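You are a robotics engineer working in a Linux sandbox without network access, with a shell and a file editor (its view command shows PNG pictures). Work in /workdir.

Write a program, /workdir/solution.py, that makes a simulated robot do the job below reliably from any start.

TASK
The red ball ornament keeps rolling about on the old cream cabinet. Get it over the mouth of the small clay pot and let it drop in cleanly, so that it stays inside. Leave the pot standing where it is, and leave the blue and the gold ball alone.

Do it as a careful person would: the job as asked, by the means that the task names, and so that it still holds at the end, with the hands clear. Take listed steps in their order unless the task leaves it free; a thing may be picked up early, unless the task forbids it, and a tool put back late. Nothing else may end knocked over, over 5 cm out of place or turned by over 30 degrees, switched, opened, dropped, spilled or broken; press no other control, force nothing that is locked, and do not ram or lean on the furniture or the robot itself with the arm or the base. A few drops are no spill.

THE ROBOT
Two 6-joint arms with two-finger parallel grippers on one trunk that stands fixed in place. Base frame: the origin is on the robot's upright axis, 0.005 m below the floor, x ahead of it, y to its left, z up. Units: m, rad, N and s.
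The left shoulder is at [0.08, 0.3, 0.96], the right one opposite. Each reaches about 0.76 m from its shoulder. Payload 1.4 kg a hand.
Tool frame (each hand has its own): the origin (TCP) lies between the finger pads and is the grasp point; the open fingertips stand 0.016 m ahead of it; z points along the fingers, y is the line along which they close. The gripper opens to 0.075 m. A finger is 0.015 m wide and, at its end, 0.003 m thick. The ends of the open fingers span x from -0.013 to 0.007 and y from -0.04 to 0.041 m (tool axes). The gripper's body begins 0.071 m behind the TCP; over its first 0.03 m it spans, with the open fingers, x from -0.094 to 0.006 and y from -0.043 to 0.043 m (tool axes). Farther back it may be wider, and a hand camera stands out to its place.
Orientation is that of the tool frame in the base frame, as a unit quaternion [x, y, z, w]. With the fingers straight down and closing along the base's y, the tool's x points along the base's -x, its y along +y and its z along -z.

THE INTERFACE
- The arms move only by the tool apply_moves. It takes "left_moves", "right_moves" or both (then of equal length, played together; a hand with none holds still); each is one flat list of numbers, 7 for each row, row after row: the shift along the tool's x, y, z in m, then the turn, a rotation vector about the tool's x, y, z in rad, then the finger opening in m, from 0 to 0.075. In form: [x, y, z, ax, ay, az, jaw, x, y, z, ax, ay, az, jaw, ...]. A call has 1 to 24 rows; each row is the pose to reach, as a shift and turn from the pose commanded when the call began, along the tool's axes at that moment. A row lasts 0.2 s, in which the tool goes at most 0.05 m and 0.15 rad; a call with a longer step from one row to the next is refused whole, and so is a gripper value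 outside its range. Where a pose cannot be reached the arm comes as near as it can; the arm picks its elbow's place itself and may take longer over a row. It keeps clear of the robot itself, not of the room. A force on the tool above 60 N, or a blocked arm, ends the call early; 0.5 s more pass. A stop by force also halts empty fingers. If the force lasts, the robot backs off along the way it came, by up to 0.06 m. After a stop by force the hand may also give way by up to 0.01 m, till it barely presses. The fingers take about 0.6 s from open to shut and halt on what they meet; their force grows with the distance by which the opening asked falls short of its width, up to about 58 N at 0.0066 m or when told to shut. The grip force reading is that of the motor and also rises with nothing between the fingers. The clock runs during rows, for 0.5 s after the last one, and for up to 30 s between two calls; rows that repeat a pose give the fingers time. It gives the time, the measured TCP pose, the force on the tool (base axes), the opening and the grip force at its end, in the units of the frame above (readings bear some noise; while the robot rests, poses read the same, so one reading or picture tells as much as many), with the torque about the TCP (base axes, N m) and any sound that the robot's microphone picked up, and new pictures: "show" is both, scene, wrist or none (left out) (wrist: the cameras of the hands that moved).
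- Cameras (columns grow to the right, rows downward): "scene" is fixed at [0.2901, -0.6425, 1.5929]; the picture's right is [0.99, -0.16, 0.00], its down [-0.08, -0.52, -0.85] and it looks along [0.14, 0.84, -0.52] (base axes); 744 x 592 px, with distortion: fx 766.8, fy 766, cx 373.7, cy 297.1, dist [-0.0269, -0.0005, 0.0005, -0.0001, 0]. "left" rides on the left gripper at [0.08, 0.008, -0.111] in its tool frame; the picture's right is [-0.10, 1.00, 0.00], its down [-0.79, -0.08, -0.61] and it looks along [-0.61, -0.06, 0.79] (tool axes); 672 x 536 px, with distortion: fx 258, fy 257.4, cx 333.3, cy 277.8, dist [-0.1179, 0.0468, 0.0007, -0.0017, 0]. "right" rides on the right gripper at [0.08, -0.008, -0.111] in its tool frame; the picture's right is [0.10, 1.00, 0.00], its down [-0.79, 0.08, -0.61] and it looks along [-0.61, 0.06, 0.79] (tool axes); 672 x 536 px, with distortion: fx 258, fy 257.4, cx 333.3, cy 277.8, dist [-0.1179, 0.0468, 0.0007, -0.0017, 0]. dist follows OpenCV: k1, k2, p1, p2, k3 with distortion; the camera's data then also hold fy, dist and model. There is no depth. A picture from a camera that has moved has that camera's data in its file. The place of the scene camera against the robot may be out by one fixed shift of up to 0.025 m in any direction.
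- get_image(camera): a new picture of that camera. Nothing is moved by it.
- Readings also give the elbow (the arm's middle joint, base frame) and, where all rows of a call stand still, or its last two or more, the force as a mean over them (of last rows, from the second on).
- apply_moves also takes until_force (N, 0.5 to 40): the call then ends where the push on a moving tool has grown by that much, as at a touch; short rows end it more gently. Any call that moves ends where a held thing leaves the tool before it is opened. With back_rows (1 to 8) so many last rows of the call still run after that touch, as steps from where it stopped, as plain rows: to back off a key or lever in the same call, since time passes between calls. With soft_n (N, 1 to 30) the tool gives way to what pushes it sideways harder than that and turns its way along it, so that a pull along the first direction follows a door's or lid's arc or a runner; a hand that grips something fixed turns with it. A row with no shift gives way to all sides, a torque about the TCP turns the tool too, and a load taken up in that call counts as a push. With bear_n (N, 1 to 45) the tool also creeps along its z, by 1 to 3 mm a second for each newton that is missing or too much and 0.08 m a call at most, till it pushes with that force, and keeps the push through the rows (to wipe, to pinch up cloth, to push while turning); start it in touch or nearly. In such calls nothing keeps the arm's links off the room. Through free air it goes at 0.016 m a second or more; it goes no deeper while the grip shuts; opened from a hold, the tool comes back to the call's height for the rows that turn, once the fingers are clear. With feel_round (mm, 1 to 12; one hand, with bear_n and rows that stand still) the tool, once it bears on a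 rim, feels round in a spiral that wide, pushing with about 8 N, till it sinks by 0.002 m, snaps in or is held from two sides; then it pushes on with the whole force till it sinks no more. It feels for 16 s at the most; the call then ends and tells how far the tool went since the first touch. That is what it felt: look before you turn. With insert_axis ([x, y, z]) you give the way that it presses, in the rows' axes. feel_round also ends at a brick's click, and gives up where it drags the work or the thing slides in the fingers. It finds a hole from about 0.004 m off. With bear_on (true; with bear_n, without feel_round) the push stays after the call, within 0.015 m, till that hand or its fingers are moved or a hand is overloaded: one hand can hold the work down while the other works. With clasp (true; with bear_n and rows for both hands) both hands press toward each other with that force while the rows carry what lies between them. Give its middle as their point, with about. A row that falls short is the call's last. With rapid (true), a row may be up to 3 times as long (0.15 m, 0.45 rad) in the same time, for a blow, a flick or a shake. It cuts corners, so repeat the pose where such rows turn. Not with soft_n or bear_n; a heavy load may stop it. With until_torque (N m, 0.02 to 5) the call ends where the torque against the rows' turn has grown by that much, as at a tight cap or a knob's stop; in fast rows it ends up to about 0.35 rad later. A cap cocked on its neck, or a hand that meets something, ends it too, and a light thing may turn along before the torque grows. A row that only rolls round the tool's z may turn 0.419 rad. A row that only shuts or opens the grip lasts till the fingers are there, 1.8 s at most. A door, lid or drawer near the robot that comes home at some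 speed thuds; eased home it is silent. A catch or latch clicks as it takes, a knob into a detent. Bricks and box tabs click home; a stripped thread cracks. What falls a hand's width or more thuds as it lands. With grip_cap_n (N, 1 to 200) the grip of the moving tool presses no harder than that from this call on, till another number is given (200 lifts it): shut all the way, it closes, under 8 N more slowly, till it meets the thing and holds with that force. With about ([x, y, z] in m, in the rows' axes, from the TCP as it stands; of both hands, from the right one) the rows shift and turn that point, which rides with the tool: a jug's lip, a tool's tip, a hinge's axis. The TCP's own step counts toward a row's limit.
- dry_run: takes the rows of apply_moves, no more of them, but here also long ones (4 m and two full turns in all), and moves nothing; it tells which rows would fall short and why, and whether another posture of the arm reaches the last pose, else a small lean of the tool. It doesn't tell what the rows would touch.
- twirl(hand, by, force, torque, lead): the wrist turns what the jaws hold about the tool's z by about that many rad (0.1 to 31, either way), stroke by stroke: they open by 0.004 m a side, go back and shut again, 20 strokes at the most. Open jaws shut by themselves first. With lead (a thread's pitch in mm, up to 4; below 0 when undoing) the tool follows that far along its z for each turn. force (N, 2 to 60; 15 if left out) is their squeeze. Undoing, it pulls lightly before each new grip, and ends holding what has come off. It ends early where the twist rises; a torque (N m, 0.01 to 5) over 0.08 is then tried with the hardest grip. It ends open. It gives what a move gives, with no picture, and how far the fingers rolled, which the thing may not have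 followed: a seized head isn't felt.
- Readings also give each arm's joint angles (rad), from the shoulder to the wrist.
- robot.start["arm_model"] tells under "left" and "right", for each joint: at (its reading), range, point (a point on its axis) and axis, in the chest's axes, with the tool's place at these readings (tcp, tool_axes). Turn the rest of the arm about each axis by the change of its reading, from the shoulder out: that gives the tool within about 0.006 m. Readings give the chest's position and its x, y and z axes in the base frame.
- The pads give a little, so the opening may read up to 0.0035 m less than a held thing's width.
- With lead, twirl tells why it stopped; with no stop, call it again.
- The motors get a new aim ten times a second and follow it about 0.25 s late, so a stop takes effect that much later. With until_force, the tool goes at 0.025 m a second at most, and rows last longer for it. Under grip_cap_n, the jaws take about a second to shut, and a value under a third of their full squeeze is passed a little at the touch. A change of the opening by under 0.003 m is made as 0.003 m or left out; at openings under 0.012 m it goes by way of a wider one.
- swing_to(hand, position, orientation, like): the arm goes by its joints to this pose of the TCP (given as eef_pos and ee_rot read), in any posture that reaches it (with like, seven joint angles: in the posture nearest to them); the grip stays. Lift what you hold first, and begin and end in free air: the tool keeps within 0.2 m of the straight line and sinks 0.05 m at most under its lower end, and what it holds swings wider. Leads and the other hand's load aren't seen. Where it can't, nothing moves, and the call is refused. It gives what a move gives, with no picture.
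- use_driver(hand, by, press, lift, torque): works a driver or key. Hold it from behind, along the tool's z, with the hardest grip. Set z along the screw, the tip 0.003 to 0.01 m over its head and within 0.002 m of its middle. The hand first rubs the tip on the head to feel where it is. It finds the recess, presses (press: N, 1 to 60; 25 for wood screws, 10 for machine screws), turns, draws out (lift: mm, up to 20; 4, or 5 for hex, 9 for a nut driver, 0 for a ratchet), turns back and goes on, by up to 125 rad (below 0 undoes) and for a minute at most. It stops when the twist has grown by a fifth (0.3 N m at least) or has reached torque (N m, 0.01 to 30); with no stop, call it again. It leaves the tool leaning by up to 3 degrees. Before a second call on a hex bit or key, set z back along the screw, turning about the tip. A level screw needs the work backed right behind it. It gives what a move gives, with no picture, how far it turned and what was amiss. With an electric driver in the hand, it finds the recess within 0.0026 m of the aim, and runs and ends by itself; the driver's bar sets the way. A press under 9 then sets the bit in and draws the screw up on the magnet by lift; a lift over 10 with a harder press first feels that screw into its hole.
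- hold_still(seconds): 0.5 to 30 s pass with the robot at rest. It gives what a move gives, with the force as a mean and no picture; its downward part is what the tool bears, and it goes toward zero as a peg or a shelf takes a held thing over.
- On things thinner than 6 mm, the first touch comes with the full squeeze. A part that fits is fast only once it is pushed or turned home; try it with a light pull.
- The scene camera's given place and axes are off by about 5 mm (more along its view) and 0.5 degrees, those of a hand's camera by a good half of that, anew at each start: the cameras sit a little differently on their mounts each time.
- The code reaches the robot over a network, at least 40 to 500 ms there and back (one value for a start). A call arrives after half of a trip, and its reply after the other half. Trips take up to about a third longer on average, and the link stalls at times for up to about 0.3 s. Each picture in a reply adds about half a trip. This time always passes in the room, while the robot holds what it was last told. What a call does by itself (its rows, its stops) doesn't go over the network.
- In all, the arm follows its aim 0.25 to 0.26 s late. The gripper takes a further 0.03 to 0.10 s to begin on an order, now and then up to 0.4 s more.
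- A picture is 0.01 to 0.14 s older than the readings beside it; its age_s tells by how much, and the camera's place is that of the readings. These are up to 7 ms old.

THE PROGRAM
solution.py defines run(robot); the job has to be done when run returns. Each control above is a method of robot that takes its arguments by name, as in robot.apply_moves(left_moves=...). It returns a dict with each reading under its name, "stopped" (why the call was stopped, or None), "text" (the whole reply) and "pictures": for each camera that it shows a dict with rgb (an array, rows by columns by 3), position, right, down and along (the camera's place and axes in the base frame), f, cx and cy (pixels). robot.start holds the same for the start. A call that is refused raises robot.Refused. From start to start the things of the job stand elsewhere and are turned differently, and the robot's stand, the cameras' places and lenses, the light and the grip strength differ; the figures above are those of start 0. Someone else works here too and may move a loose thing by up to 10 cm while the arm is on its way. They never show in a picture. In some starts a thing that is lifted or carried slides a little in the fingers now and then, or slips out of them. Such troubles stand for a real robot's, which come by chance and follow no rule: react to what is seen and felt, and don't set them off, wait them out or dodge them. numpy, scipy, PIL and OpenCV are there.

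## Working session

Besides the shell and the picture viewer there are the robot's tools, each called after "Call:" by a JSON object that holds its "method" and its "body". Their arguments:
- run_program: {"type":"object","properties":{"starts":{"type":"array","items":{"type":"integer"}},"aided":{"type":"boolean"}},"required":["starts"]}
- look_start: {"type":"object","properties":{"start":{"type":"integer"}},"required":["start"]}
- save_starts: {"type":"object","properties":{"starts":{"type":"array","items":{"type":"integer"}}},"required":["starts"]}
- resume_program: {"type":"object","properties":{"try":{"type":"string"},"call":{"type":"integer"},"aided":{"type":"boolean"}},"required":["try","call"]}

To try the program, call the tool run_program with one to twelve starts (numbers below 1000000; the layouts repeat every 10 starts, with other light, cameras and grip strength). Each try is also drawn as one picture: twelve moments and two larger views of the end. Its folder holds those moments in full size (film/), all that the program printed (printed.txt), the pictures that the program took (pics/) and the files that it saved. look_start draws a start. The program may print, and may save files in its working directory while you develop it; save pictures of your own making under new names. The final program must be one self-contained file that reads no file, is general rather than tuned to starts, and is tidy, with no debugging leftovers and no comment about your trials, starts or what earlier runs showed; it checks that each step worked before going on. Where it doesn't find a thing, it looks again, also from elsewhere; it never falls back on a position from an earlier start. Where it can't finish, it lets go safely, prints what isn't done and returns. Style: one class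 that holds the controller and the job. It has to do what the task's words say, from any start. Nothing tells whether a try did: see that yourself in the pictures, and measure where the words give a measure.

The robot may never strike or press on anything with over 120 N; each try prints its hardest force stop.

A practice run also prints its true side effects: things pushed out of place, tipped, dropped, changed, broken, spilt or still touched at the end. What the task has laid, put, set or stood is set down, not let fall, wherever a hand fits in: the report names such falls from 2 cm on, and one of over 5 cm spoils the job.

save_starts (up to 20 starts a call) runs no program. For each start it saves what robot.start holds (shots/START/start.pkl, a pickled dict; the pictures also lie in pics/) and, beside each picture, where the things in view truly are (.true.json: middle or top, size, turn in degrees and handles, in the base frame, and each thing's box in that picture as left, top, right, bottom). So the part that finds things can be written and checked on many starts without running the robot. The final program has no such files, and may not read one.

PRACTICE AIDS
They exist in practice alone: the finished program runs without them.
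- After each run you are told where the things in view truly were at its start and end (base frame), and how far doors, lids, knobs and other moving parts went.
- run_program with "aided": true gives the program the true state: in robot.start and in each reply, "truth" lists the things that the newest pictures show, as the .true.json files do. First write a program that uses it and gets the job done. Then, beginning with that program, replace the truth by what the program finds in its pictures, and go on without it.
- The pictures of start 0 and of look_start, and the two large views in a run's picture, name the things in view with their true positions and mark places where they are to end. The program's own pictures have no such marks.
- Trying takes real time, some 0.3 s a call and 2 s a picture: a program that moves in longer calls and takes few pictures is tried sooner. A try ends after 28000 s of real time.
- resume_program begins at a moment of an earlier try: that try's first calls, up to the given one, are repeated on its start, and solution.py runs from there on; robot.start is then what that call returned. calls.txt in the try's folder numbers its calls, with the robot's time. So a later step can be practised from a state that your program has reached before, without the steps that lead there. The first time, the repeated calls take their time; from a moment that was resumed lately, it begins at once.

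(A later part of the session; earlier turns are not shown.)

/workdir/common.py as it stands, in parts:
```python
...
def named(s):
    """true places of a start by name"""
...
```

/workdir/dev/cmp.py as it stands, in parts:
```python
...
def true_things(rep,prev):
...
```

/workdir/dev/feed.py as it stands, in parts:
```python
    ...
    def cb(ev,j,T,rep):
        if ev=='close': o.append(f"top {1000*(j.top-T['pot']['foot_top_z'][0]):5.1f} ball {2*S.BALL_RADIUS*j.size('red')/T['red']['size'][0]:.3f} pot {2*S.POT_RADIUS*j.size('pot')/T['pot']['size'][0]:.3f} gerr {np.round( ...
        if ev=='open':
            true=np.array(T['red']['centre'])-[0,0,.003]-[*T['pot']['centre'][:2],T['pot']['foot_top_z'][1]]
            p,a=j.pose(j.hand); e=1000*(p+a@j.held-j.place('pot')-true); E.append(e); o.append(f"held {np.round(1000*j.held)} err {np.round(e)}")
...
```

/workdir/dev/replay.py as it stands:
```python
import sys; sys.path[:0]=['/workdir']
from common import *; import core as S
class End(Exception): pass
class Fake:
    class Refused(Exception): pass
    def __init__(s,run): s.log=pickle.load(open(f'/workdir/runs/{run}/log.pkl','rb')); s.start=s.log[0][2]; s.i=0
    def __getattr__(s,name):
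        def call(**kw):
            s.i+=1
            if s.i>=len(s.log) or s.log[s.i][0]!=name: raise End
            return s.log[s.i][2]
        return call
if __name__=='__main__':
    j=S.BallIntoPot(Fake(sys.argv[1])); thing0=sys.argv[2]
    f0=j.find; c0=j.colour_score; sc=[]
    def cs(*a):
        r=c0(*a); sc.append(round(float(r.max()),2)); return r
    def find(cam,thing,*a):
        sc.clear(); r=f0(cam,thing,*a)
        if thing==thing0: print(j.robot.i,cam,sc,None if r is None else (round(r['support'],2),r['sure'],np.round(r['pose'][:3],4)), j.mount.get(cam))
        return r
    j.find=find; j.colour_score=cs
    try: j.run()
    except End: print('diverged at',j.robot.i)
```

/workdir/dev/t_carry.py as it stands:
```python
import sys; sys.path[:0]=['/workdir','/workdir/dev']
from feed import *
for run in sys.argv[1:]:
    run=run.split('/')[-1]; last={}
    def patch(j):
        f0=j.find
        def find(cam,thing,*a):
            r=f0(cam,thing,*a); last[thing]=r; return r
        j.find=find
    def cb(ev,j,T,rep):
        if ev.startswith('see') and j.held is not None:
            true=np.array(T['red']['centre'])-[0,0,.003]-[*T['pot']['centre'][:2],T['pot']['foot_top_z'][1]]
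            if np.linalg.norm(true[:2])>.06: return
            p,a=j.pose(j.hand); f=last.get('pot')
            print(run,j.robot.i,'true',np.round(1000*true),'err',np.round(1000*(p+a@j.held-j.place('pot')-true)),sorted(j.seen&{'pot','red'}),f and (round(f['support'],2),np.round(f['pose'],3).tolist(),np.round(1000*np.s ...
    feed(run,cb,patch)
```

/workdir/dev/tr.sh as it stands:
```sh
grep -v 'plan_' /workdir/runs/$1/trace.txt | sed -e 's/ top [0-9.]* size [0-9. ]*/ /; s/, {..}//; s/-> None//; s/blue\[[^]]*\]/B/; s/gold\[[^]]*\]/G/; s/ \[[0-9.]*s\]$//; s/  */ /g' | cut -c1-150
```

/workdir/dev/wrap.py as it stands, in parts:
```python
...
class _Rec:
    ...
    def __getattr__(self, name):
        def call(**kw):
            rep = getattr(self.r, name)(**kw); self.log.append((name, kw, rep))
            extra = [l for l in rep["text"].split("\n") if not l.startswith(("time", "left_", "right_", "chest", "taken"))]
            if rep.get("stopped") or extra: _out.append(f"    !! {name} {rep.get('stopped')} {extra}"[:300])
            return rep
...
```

```bash
cd /workdir && cat > dev/events.py <<'E'
"""what truly happened in aided runs, from the logged truth"""
import sys,re; sys.path[:0]=['/workdir','/workdir/dev']
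from cmp import *
for run in sys.argv[1:]:
    run=run.split('/')[-1]; log=Fake(run).log; n=named(int(run.split('start')[1]))
    T=true_things(log[0][2],{k:{'centre':n[k]} for k in S.THINGS}); held=False; o=[]
    for i,(name,kw,rep) in enumerate(log[1:],1):
        jaw=[kw[k][-1] for k in kw if k.endswith('_moves')]; was=held
        if jaw: held=jaw[0]==0
        T2=true_things(rep,T); d={k:1000*(np.array(T2[k]['centre'])-T[k]['centre']) for k in T}
        if was and not held: o.append(f"#{i} rel{np.int32(1000*(np.array(T['red']['centre'])-[*T['pot']['centre'][:2],T['pot']['foot_top_z'][1]+.003])).tolist()}")
        for k in T:
            if np.linalg.norm(d[k][:2])>(3.5 if k=='red' else 1.2 if k=='pot' else 2.5) and (k!='red' or not was and np.linalg.norm(np.array(T2['red']['centre'][:2])-T2['pot']['centre'][:2])>.03): o.append(f"#{i} {k}{np.int32(d[k]).tolist()}")
        T=T2
        if rep.get('stopped') or 'out of reach' in rep['text']: o.append(f"#{i} STOP {rep.get('stopped')}")
        if 'heard' in rep: o.append(f"#{i} {rep['heard']}")
    tr=open(f'runs/{run}/trace.txt').read()
    H=np.array([list(map(float,m.split())) for m in re.findall(r'held \[([^]]*)\]',tr)])
    fails=re.findall(r'#(\d+) (\w+)\(.*-> False',tr)
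    print(run,' '.join(o),'| held',*([np.int32(H[0]).tolist(),np.int32(H[-1]).tolist()] if len(H) else []),' '.join(f'{b}#{a}' for a,b in fails if b!='pick_up'))
E
python dev/events.py runs/011_*; sh dev/tr.sh 011_start112 | sed 's/pot\[[^]]*\]/P/' | cut -c1-120| sed -n 4,48p
```

```text
011_start100 #18 rel[4, -2, 27] | held [-3, 0, 4] [-2, 0, 3] 
011_start101 #5 red[-59, 4, 0] #23 rel[2, -1, 29] | held [-5, 0, -1] [-5, 0, -1] 
011_start102 #19 rel[2, -2, 25] #19 thud | held [-3, 0, 0] [-2, 0, -1] 
011_start103 #17 rel[3, 0, 27] #17 thud | held [-4, 0, 3] [-2, 0, 0] 
011_start104 #17 rel[2, 1, 25] | held [-5, 0, 2] [-4, 0, 1] 
011_start105 #25 rel[-2, 1, 30] #25 pot[-1, 1, 0] #25 thud | held [-2, 0, 3] [-1, 0, 2] carry_to_pot#15 carry_to_pot#18
011_start106 #17 rel[1, -2, 30] | held [-1, 0, 2] [0, 0, 1] 
011_start107 #18 rel[5, 3, 24] | held [-4, 0, 3] [-2, 0, 0] 
011_start108 #5 red[-67, -13, 0] #6 red[-17, -3, 0] #22 rel[3, 0, 23] | held [-4, 0, 0] [-4, 0, 1] 
011_start109 #18 rel[3, 1, 26] | held [-2, 0, 2] [-3, 0, 3] 
011_start112 #22 rel[112, -132, -64] #41 rel[4, -2, 23] #41 pot[-1, 1, 0] | held [-2, 0, 0] [-2, 0, 0] travel#15 carry_to_pot#15 travel#17 carry_to_pot#17 travel#17 carry_to_pot#17 travel#17 carry_to_pot#17 deliver#17
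011_start122 #5 red[41, 66, 0] #22 rel[3, -2, 27] | held [-6, 0, 0] [-5, 0, 0] 
 3.5 #3 see(right, True) P B G red[0.611, 0.133]
 3.5 #3 choose_grasp() -> (2.940, True, [-0.004, 0.0, 0.003], <head -36 tilt 35 side -8>, [-0.375, 0.3048, 0.8755])
 !! apply_moves None ["right joints allow a turn about the tool's z of: [2.094, -2.269]"]
 7.4 #4 travel(right, [0.27, -0.3, 0.9305], <head 0 tilt 0 side 0>) -> True
 !! apply_moves None ["left joints allow a turn about the tool's z of: [1.92, -2.269]"]
 10.6 #5 see(left) P G red[0.609, 0.132] gerr [ 32.5 -25.9 -73.5]
 10.6 #5 travel(left, [0.5746, 0.1612, 0.9916], <head -36 tilt 35 side -8>) -> True
 !! apply_moves None ["left joints allow a turn about the tool's z of: [1.92, -2.094]"]
 12.3 #6 see(left) G red[0.608, 0.13] gerr [ 19.3 -20.6 -48.6]
 !! apply_moves None ["left joints allow a turn about the tool's z of: [1.92, -2.094]"]
 13.8 #7 see(left) red[0.607, 0.129] gerr [ 12.6 -17.4 -33.8]
 !! apply_moves None ["left joints allow a turn about the tool's z of: [1.92, -2.094]"]
 14.8 #8 see(left) red[0.608, 0.13] gerr [ 15.9 -8.2 -30.8]
 !! apply_moves None ["left joints allow a turn about the tool's z of: [1.92, -2.094]"]
 16.1 #9 see(left) red[0.607, 0.13] gerr [ 10. -6.9 -25.9]
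 !! apply_moves None ["left joints allow a turn about the tool's z of: [1.92, -2.094]"]
 17.5 #10 see(left) red[0.607, 0.13] gerr [ 2.1 -4.3 -14.2]
 !! apply_moves None ["left joints allow a turn about the tool's z of: [1.92, -2.094]"]
 18.8 #11 see(left) red[0.608, 0.13] gerr [ 2.4 -1.9 -4.8]
 !! apply_moves None ["left joints allow a turn about the tool's z of: [1.92, -2.094]"]
 19.8 #12 see(left) red[0.61, 0.129] gerr [ 5.1 -2. -1.1]
 !! apply_moves None ["left joints allow a turn about the tool's z of: [1.92, -2.094]"]
 20.9 #13 see(left) red[0.608, 0.129] gerr [-1.4 -0.3 0.3]
 20.9 #13 close_in((2.940, True, [-0.004, 0.0, 0.003], <head -36 tilt 35 side -8>, [-0.375, 0.3048, 0.8755])) -> True
 !! apply_moves None ["left joints allow a turn about the tool's z of: [1.92, -2.094]"]
 23.7 #14 see(left) red[0.608, 0.129] held [-2.3 0.4 0.5] derr [-112. -2.2 85.9] gap 0.0496
 !! apply_moves None ["left joints allow a turn about the tool's z of: [1.92, -2.094]"]
 25.8 #15 see(left) red[0.608, 0.129] held [-1.9 0.7 -0.1] derr [-98.2 -11.9 63.1] gap 0.0496
 25.8 #15 pick_up((2.940, True, [-0.004, 0.0, 0.003], <head -36 tilt 35 side -8>, [-0.375, 0.3048, 0.8755])) -> True
 25.8 #15 travel(left, [0.4937, 0.129, 1.0395], <head -21 tilt 33 side 0>) -> False
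 25.8 #15 carry_to_pot(<head -21 tilt 33 side 0>) -> False
 25.8 #16 see(left, True) red[0.608, 0.129] held [-1.9 0.7 -0.1] derr [-98.2 -11.9 63. ] gap 0.0496
 25.8 #17 see(scene, True) P B G red[0.608, 0.129]
 25.8 #17 look_for_pot() -> True
 25.8 #17 travel(left, [0.4946, 0.1295, 1.0394], <head -21 tilt 33 side 0>) -> False
 25.8 #17 carry_to_pot(<head -21 tilt 33 side 0>) -> False
 25.8 #17 travel(left, [0.4946, 0.1295, 1.0394], <head -21 tilt 33 side 0>) -> False
 25.8 #17 carry_to_pot(<head -21 tilt 33 side 0>) -> False
 25.8 #17 travel(left, [0.4946, 0.1295, 1.0394], <head -21 tilt 33 side 0>) -> False
 25.8 #17 carry_to_pot(<head -21 tilt 33 side 0>) -> False
 25.8 #17 deliver() -> False
 !! apply_moves None ["left joints allow a turn about the tool's z of: [2.269, -1.745]"]
 31.4 #18 see(left) G red[0.606, 0.129] held [-3.1 0.4 1.2] derr [-84.3 126.7 42.3] gap 0.0496
 31.4 #18 travel(left, [0.5835, 0.0046, 0.9532], <head -13 tilt 47 side 0>) -> True
 !! apply_moves None ["left joints allow a turn about the tool's z of: [2.269, -1.745]"]
```

```bash
cd /workdir && sed -i 's/if not l.startswith(("time", "left_", "right_", "chest", "taken"))/if not l.startswith(("time", "left_", "right_", "chest", "taken", "left joints", "right joints"))/' dev/wrap.py && sed -i "s/grep -v 'plan_'/grep -v -e 'plan_' -e 'joints allow'/" dev/tr.sh; sh dev/tr.sh 011_start105 | sed -n '/pick_up/,/deliver/p' | sed 's/red\[[^]]*\]/R/'; python dev/t_carry.py runs/011_start105 | sed 's/np.float64//' | cut -c1-170;  python dev/edges.py pot 011_start105:15,18,21,22
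```

```text
 24.9 #14 pick_up((0.000, True, [-0.004, 0.0, 0.003], <head -15 tilt 32 side 0>, [-0.2648, 0.0715, 0.9617])) -> True
 30.2 #15 see(left) R held [-1.3 -0.1 3. ] derr [ -0.6 -2.8 -40.8] gap 0.0484
 30.2 #15 travel(left, [0.6806, -0.0063, 1.0463], <head -27 tilt 71 side 0>) -> True
 30.2 #15 carry_to_pot(<head -27 tilt 71 side 0>) -> False
 30.2 #16 see(left, True) R held [-1.3 -0. 2.9] derr [ -0.5 -2.9 -40.8] gap 0.0484
 30.2 #17 see(scene, True) pot[0.683, -0.008] B G R
 30.2 #17 look_for_pot() -> True
 32.2 #18 see(left) R held [-1.4 -0.1 3.1] derr [ -0.8 -3.2 -41. ] gap 0.0484
 32.2 #18 travel(left, [0.6802, -0.0069, 1.0463], <head -27 tilt 71 side 0>) -> True
 32.2 #18 carry_to_pot(<head -27 tilt 71 side 0>) -> False
 32.2 #19 see(left, True) pot[0.682, -0.009] R held [-1.1 -0. 2.6] derr [ -5.3 -3.3 -32.1] gap 0.0484
 32.2 #20 see(scene, True) pot[0.682, -0.009] B G R
 32.2 #20 look_for_pot() -> True
 34.2 #21 see(left) pot[0.682, -0.009] R held [-1.1 -0.1 2.5] derr [ -3. -0.7 -28.9] gap 0.0484
 34.2 #21 travel(left, [0.6796, -0.0078, 1.0472], <head -27 tilt 72 side 0>) -> True
 35.5 #22 see(left) pot[0.682, -0.009] R held [-1. -0. 2.4] derr [ 0.4 -0.8 -10.1] gap 0.0484
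 36.5 #23 see(left) pot[0.68, -0.009] R held [-1. -0. 2.4] derr [-1.5 1.4 -8.9] gap 0.0484
 37.7 #24 see(left) pot[0.681, -0.009] R held [-1. 0. 2.4] derr [ 0.7 0.5 -6.7] gap 0.0484
 37.7 #24 carry_to_pot(<head -27 tilt 72 side 0>) -> True
 41.6 #27 deliver() -> TrueTraceback (most recent call last):
  File "/workdir/dev/t_carry.py", line 16, in <module>
    feed(run,cb,patch)
    ~~~~^^^^^^^^^^^^^^
  File "/workdir/dev/feed.py", line 14, in feed
    if jaw==0 and j.held is None: j.hand=h; cb and cb('close',j,T,rep); j.held=S.GRIP_POINT
                                                                               ^^^^^^^^^^^^
AttributeError: module 'core' has no attribute 'GRIP_POINT'
Traceback (most recent call last):
  File "/workdir/dev/edges.py", line 14, in <module>
    last={}; feed(run,None,patch)
             ~~~~^^^^^^^^^^^^^^^^
  File "/workdir/dev/feed.py", line 14, in feed
    if jaw==0 and j.held is None: j.hand=h; cb and cb('close',j,T,rep); j.held=S.GRIP_POINT
                                                                               ^^^^^^^^^^^^
AttributeError: module 'core' has no attribute 'GRIP_POINT'
```

View /workdir/pics/ov.png

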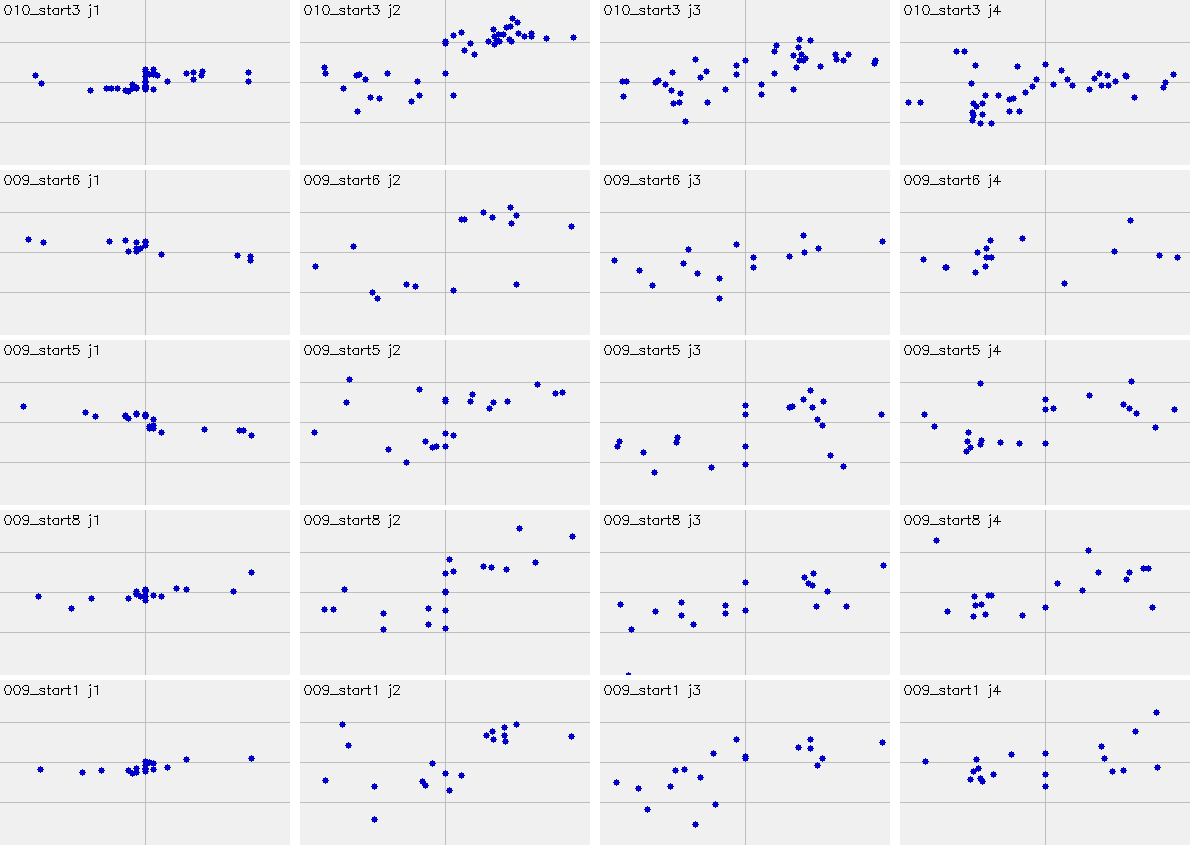

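```bash
cd /workdir && sed -i "s/S.GRIP_POINT/S.FULL_GRIP/; s/j.grasp_error()/j.gap_to(j.place('red'),S.FULL_GRIP)/" dev/feed.py && python dev/t_carry.py runs/011_start105 | sed 's/np.float64//' | cut -c1-170;  python dev/edges.py pot 011_start105:15,18,21,22 && python -c "
import cv2; im=cv2.imread('pics/ov.png'); cv2.imwrite('pics/ov.png',cv2.resize(im,None,fx=.75,fy=.75,interpolation=cv2.INTER_AREA))"
```

```text
011_start105 15 true [ 6.  3. 57.] err [-5. -0.  6.] ['red'] None
011_start105 16 true [ 6.  3. 57.] err [-5. -0.  6.] ['red'] None
011_start105 17 true [ 6.  3. 57.] err [-5.  0.  6.] ['pot'] ((0.81), [0.22, -0.039, 1.37, 0.004, 0.035], [3.0, 3.0, 18.0, 20.0, 73.0])
011_start105 18 true [ 6.  3. 57.] err [-5.  0.  6.] ['red'] None
011_start105 19 true [ 6.  3. 57.] err [-1.  0. -3.] ['pot', 'red'] ((0.39), [-0.009, -0.058, 0.126, 0.004, -0.023], [1.0, 1.0, 2.0, 17.0, 30.0])
011_start105 20 true [ 6.  3. 57.] err [-1.  0. -3.] ['pot'] ((0.85), [0.221, -0.038, 1.373, 0.003, 0.042], [3.0, 3.0, 18.0, 20.0, 65.0])
011_start105 21 true [ 4.  1. 54.] err [-1. -0. -3.] ['pot', 'red'] ((0.46), [-0.005, -0.056, 0.128, 0.009, 0.018], [1.0, 1.0, 2.0, 14.0, 21.0])
011_start105 22 true [ 0.  2. 35.] err [-0. -1. -3.] ['pot', 'red'] ((0.65), [-0.002, -0.038, 0.139, -0.002, 0.002], [1.0, 1.0, 2.0, 12.0, 18.0])
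011_start105 23 true [ 0.  0. 35.] err [ 2. -1. -4.] ['pot', 'red'] ((0.65), [-0.0, -0.036, 0.136, 0.001, 0.045], [1.0, 1.0, 2.0, 12.0, 18.0])
011_start105 24 true [-2.  1. 31.] err [ 1. -1. -2.] ['pot', 'red'] ((0.72), [-0.0, -0.036, 0.141, -0.002, -0.023], [1.0, 1.0, 2.0, 11.0, 16.0])
```

```bash
cd /workdir && wc -l core.py dev/wrap.py && sed -n 1,330p core.py
```

```text
  912 core.py
   50 dev/wrap.py
  962 total
"""Drop the red ball ornament into the clay pot.

The balls and the pot are found by colour, and their outlines are fitted to the
edges in the pictures. A Kalman filter joins these sightings into the places and
sizes of the things, the height of the cabinet top and the error of each camera
and hand. The hand is steered by its own camera onto the ball and over the pot.
"""
import itertools
from collections import namedtuple

import cv2
import numpy as np
from scipy.optimize import least_squares
from scipy.spatial.transform import Rotation

UP = np.array([0.0, 0.0, 1.0])
SIDE = {"left": 1, "right": -1}
OTHER = {"left": "right", "right": "left"}
THINGS = ("pot", "blue", "gold", "red")

# Shapes at size 1; the real sizes and the height of the top are measured.
BALL_RADIUS = 0.027
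BALL_OUTLINE = 0.965 * BALL_RADIUS  # without the pale rim of the gloss
HANGER = 0.015
POT_PROFILE = np.array([[0.0321, 0.0], [0.0449, 0.071], [0.0486, 0.071], [0.0495, 0.0929]])
POT_RADIUS, POT_HEIGHT = POT_PROFILE[-1]
POT_WALL = 0.0065

# The space in front of the robot that is searched.
SEARCH_X, SEARCH_Y = (0.33, 1.0), (-0.48, 0.58)
SEARCH_HEIGHT, SEARCH_SPREAD = 0.9, 0.03

OPEN = 0.075
GRIP_FORCE = 10
STAND_OFF = 0.085
# The ball's middle in tool axes: between the pads to carry it, at their edge to draw it nearer.
FULL_GRIP = np.array([-0.004, 0.0, 0.003])
EDGE_GRIP = np.array([0.012, 0.0, 0.005])
GRIP_TOLERANCE = np.array([0.0045, 0.0035, 0.005])

# The hand in tool axes. A finger's back as points: x, y from the pad, z. The rest as spheres: x, y, z, radius.
FINGER = np.array([
    [x, thickness, z] for z, edge, thickness in (
        (0.016, -0.01, 0.003), (0.0, -0.018, 0.005), (-0.014, -0.029, 0.008), (-0.028, -0.042, 0.0145),
        (-0.042, -0.057, 0.02), (-0.055, -0.092, 0.025), (-0.069, -0.092, 0.025))
    for x in np.linspace(edge, 0.007, 2 + int(-edge / 0.025))])
BODY = np.array(
    [[x, y, -0.085, 0.014] for x in (-0.008, -0.044, -0.08) for y in (-0.032, 0.0, 0.032)]
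    + [[-0.044, 0.0, z, 0.032] for z in (-0.12, -0.16)]
    + [[x, 0.006, -0.121, 0.007] for x in np.arange(0.0, 0.07, 0.011)]
    + [[0.087, 0.009, -0.12, 0.017]])
# Outline of an open finger as the hand's camera sees it: x, y, z and the way out along y.
FINGER_EDGE = np.array([
    [0.006, 0.0408, 0.012, 1], [0.006, 0.0422, 0.004, 1], [0.006, 0.0437, -0.004, 1],
    [0.006, 0.0452, -0.012, 1], [0.006, 0.0486, -0.02, 1], [0.006, 0.0519, -0.028, 1],
    [-0.011, 0.0384, 0.012, -1], [-0.0162, 0.0381, 0.004, -1], [-0.0214, 0.038, -0.004, -1],
    [-0.0266, 0.038, -0.012, -1], [-0.0318, 0.038, -0.02, -1], [-0.037, 0.0381, -0.028, -1]])

# Poses of the left hand (the right one mirrors them): x, y, height over the top, heading, tilt.
PARKED = (0.27, 0.3, 0.04, 0.0, 0.0)
RAISED = (0.29, 0.3, 0.15, 0.0, 0.33)
LOOKOUTS = ((0.36, 0.2, 0.255, -0.35, 0.66), (0.46, 0.3, 0.26, -0.05, 0.8), (0.45, 0.1, 0.26, -0.5, 0.85))

# A way to bring a point of the hand to a target: the tool axes and the direction from which it comes.
Approach = namedtuple("Approach", "cost fits point axes out")


def unit(v):
    return v / np.maximum(np.linalg.norm(v, axis=-1, keepdims=True), 1e-12)


def dot(a, b):
    return np.sum(a * b, axis=-1)


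def ramp(v, zero, one):
    return np.clip((v - zero) / (one - zero), 0, 1)


def grid(*axes):
    return np.stack(np.meshgrid(*axes), -1).reshape(-1, len(axes))


def turned(vector):
    return Rotation.from_rotvec(vector).as_matrix()


def turn_between(a, b):
    return Rotation.from_matrix(a.T @ b).as_rotvec()


def attitude(heading, tilt, roll=0.0):
    """Tool axes with the fingers leaning from straight down toward a heading."""
    angles = np.stack(np.broadcast_arrays(heading, np.pi - tilt, roll), -1)
    return Rotation.from_euler("ZYZ", angles).as_matrix()


def interpolate(poses, step):
    """Positions and axes in even steps along a chain of poses, without the first."""
    positions, axes = [], []
    for (p0, r0), (p1, r1) in zip(poses, poses[1:]):
        turn = turn_between(r0, r1)
        count = 1 + int(max(np.linalg.norm(p1 - p0) / step, np.linalg.norm(turn) / 0.1))
        part = np.arange(1, count + 1)[:, None] / count
        positions.append(p0 + part * (p1 - p0))
        axes.append(r0 @ turned(part * turn))
    return np.concatenate(positions), np.concatenate(axes)


def project(picture, points):
    """Pixels of points in camera axes; what is not ahead lands far outside the picture."""
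    ahead = points[..., 2] > 0.4 * np.linalg.norm(points, axis=-1)
    depth = np.where(ahead, points[..., 2], 1)
    x, y = points[..., 0] / depth, points[..., 1] / depth
    k1, k2, p1, p2, k3 = picture.get("dist", np.zeros(5))
    q = x * x + y * y
    gain = 1 + q * (k1 + q * (k2 + q * k3))
    u = picture["f"] * (x * gain + 2 * p1 * x * y + p2 * (q + 2 * x * x)) + picture["cx"]
    v = picture.get("fy", picture["f"]) * (y * gain + p1 * (q + 2 * y * y) + 2 * p2 * x * y) + picture["cy"]
    return np.where(ahead[..., None], np.stack([u, v], -1), -1e4)


def sample(image, pixels):
    """Image values at a table of pixels; NaN outside the picture."""
    pixels = pixels.astype(np.float32)
    return cv2.remap(image, pixels[..., 0], pixels[..., 1], cv2.INTER_LINEAR, borderValue=(np.nan,) * 3)


class BallIntoPot:
    """The controller and the job."""

    def __init__(self, robot):
        self.robot = robot
        self.now = dict(robot.start)
        self.arm = {hand: self.measure_arm(hand) for hand in SIDE}
        self.command = {hand: self.reading(hand) for hand in SIDE}
        self.jaw = dict.fromkeys(SIDE, OPEN)
        self.mount = {hand: np.zeros(3) for hand in SIDE}
        self.finger_views = {hand: [] for hand in SIDE}
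        self.pictures = {}
        self.white = {}
        self.known = set()
        self.seen = set()
        self.hand = "left"
        self.held = None  # the ball's middle in tool axes while it is in the hand
        self.start_filter()
        for camera, picture in robot.start["pictures"].items():
            self.keep_picture(camera, picture)

    # ---- The estimate of where everything is

    def start_filter(self):
        """State: the top's height; x, y and size of each thing; shift and turn of each camera."""
        parts = {"top": ([SEARCH_HEIGHT], [SEARCH_SPREAD]), "scene": ([0] * 6, [0.015] * 3 + [0.008] * 3)}
        parts.update({hand: ([0] * 6, [0.007] * 3 + [0.05] * 3) for hand in SIDE})
        parts.update({thing: ([np.mean(SEARCH_X), 0, 1], [0.5, 0.5, 0.015]) for thing in THINGS})
        self.slot, mean, spread = {}, [], []
        for name, (values, spreads) in parts.items():
            self.slot[name] = len(mean) + np.arange(len(values))
            mean += values
            spread += spreads
        self.state = np.array(mean, float)
        self.covariance = np.diag(np.square(spread))
        sizes = [self.slot[thing][2] for thing in THINGS]
        self.covariance[np.ix_(sizes, sizes)] += 0.04 ** 2

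    def loosen(self, slots, spread):
        self.covariance[slots, slots] += np.square(spread)

    @property
    def top(self):
        return self.state[0]

    def size(self, thing):
        return self.state[self.slot[thing][2]]

    def place(self, thing, state=None):
        """The middle of a ball, or of the pot's mouth."""
        state = self.state if state is None else state
        x, y, size = state[self.slot[thing]]
        return np.array([x, y, state[0] + size * (POT_HEIGHT if thing == "pot" else BALL_RADIUS)])

    def reading(self, hand):
        return np.array(self.now[hand + "_eef_pos"]), Rotation.from_quat(self.now[hand + "_ee_rot"]).as_matrix()

    def corrected(self, name, position, axes, state=None):
        """The real pose that goes with a pose as it is read."""
        error = (self.state if state is None else state)[self.slot[name]]
        return position + error[:3], axes @ turned(error[3:])

    def as_read(self, hand, position, axes):
        error = self.state[self.slot[hand]]
        return position - error[:3], axes @ turned(-error[3:])

    def pose(self, hand):
        return self.corrected(hand, *self.reading(hand))

    def eye(self, camera, state=None):
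        """Place and axes of a camera when it took its newest picture."""
        picture = self.pictures[camera]
        position, axes = self.corrected(camera, *picture["carrier"], state)
        return position + axes @ (picture["offset"] + self.mount.get(camera, 0)), axes @ picture["axes"]

    def fuse(self, camera, thing, fit, moved):
        """Take a sighting into the estimate, unless it contradicts it."""
        def miss(state):
            position, axes = self.eye(camera, state)
            centre = (self.place(thing, state) - position) @ axes / state[self.slot[thing][2]]
            return np.r_[centre, fit["lean"] @ axes[2]] - fit["pose"]

        covariance, state = self.covariance.copy(), self.state
        if moved:
            covariance[self.slot[thing][:2], self.slot[thing][:2]] += 0.3 ** 2
        for _ in range(3):
            error = miss(state)
            slope = np.array([miss(state + step) - error for step in 1e-5 * np.eye(len(state))]).T / 1e-5
            surprise = -error - slope @ (self.state - state)
            weight = np.linalg.inv(slope @ covariance @ slope.T + fit["noise"])
            gain = covariance @ slope.T @ weight
            state = self.state + gain @ surprise
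        if surprise @ weight @ surprise > 20:
            return False
        keep = np.eye(len(state)) - gain @ slope
        self.state, self.covariance = state, keep @ covariance @ keep.T + gain @ fit["noise"] @ gain.T
        return True

    # ---- Seeing

    def keep_picture(self, camera, picture):
        """Store a picture with the pose of what carries the camera, and its place on that."""
        position = np.array(picture["position"])
        axes = np.array([picture["right"], picture["down"], picture["along"]]).T
        if camera in self.pictures:
            offset, view = self.pictures[camera]["offset"], self.pictures[camera]["axes"]
        else:
            origin, frame = self.reading(camera) if camera in SIDE else (position, axes)
            offset, view = (position - origin) @ frame, frame.T @ axes
        frame = axes @ view.T
        self.pictures[camera] = dict(
            picture, carrier=(position - frame @ offset, frame), offset=offset, axes=view,
            smooth=cv2.GaussianBlur(np.asarray(picture["rgb"], np.float32), (0, 0), 0.8))

    def fit_mount(self, hand):
        """Find how the camera sits on the hand from the outline of the open fingers."""
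        picture, views = self.pictures[hand], self.finger_views[hand]
        views.append(np.log(picture["smooth"].mean(2) + 8))
        light = np.mean(views, 0)
        edge = np.vstack([FINGER_EDGE, FINGER_EDGE * [1, -1, 1, -1]])
        best = np.zeros(3)
        for step, width in ((0.002, 3), (0.0005, 1.5)):
            shifts = best + step * grid(*[np.arange(-6, 7)] * 3)
            pixels = project(picture, (edge[:, :3] - picture["offset"] - shifts[:, None]) @ picture["axes"])
            out = edge[:, 3:] * [width, 0]
            contrast = np.tanh(2 * (sample(light, pixels + out) - sample(light, pixels - out))).mean(1)
            best = shifts[np.argmax(np.nan_to_num(contrast) - 200 * dot(shifts, shifts))]
        self.mount[hand] = best

    def sort_colours(self, camera):
        """How well each pixel matches each thing, with the cabinet top as white."""
        picture = self.pictures[camera]
        red, green, blue = np.log(picture["smooth"] + 8).transpose(2, 0, 1)
        tones = np.dstack([red - green, green - blue, green])
        position, axes = self.eye(camera)
        spots = grid(np.arange(0.4, 0.85, 0.015), np.arange(-0.35, 0.4, 0.015), [self.top])
        top = sample(tones, project(picture, (spots - position) @ axes)[None])[0]
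        top = top[np.abs(top[:, 0]) < 0.2]
        if len(top) > 20:
            self.white[camera] = np.median(top[top[:, 2] >= np.median(top[:, 2])], 0)
        white = self.white.get(camera, (0.0, 0.1))
        warm, yellow = tones[..., 0] - white[0], tones[..., 1] - white[1]
        gold = ramp(yellow - 1.3 * warm, 0.15, 0.4) * ramp(warm, 0.04, 0.12)
        picture["warm"] = warm
        picture["match"] = {
            "red": ramp(warm, 0.55, 1.05) * ramp(warm - 0.45 * yellow, 0.1, 0.4),
            "blue": ramp(-warm - yellow, 0.4, 0.7) * ramp(-yellow, 0.1, 0.2),
            "pot": ramp(warm, 0.1, 0.22) * ramp(warm, 1.25, 0.95) * (1 - gold),
            "gold": gold}

    @staticmethod
    def outline(thing, centres, up):
        """Points round the outline of a thing of size 1 at each centre, in camera axes."""
        centres = centres[:, None]
        if thing != "pot":
            across = unit(np.cross(centres, up))
            over = unit(np.cross(centres, across))
            radius = BALL_OUTLINE / np.sqrt(np.maximum(1 - BALL_OUTLINE ** 2 / dot(centres, centres), 0.1))
            angle = np.linspace(0, 2 * np.pi, 40, endpoint=False)[:, None]
            return centres + radius[..., None] * (np.cos(angle) * across + np.sin(angle) * over)
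        high = -centres @ up
        level = -centres - high[..., None] * up
        toward = unit(level)

        def grazing(low, upper):
            radius = low[0] + (high + POT_HEIGHT - low[1]) * (upper[0] - low[0]) / (upper[1] - low[1])
            return np.arccos(np.clip(radius / np.linalg.norm(level, axis=-1), -1, 0.99))

        foot, neck, collar, rim = POT_PROFILE
        body_angle, collar_angle = grazing(foot, neck), grazing(collar, rim)
        side = np.vstack([np.linspace(foot, neck, 11)[1:9], np.linspace(collar, rim, 5)[1:4]])
        side_angle = np.hstack([body_angle.repeat(8, 1), collar_angle.repeat(3, 1)])
        part = np.linspace(0.02, 0.98, 20)
        rim_angle = collar_angle + 2 * part * (np.pi * (high > 0) - collar_angle)
        angle = np.hstack([body_angle * np.linspace(-0.95, 0.95, 12), side_angle, rim_angle, -side_angle[:, ::-1]])
        profile = np.vstack([[foot] * 12, side, [rim] * 20, side[::-1]])
        outward = np.cos(angle)[..., None] * toward + np.sin(angle)[..., None] * np.cross(up, toward)
        return centres + profile[:, :1] * outward + (profile[:, 1:] - POT_HEIGHT) * up

    def colour_score(self, picture, thing, centres, up):
        """High where the thing's colour fills its outline and ends there; what is out of view counts little."""
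        ring = project(picture, self.outline(thing, centres, up)[:, ::2])
        middle = ring.mean(1, keepdims=True)
        core, inside, outside = (
            sample(picture["match"][thing], middle + k * (ring - middle)) for k in (0.45, 0.85, 1.2))
        score = (core + inside) / 2 - 0.8 * inside * outside
        return np.average(np.nan_to_num(score, nan=0.3), axis=1, weights=np.where(np.isnan(score), 0.2, 1))

    def find(self, camera, thing, places, step):
        """Fit the thing to the best of the given places (base frame); None if it is at none."""
        picture = self.pictures[camera]
        position, axes = self.eye(camera)
        centres, up = (places - position) @ axes, axes[2]
        middles = project(picture, centres - (thing == "pot") * 0.3 * POT_HEIGHT * up)
        likely = sample(cv2.blur(picture["match"][thing], (7, 7)), middles[None])[0] > 0.25
        centres = centres[likely & (np.linalg.norm(centres, axis=1) > 0.07)]
        if not len(centres):
            return None
        centres = centres[np.argsort(-self.colour_score(picture, thing, centres, up))[:8]]
        for part in (0.6, 0.4, 0.2):
            near = centres[:, None] + part * step * grid(*[[-1, 0, 1]] * 3)
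            scores = self.colour_score(picture, thing, near.reshape(-1, 3), up).reshape(len(near), -1)
```

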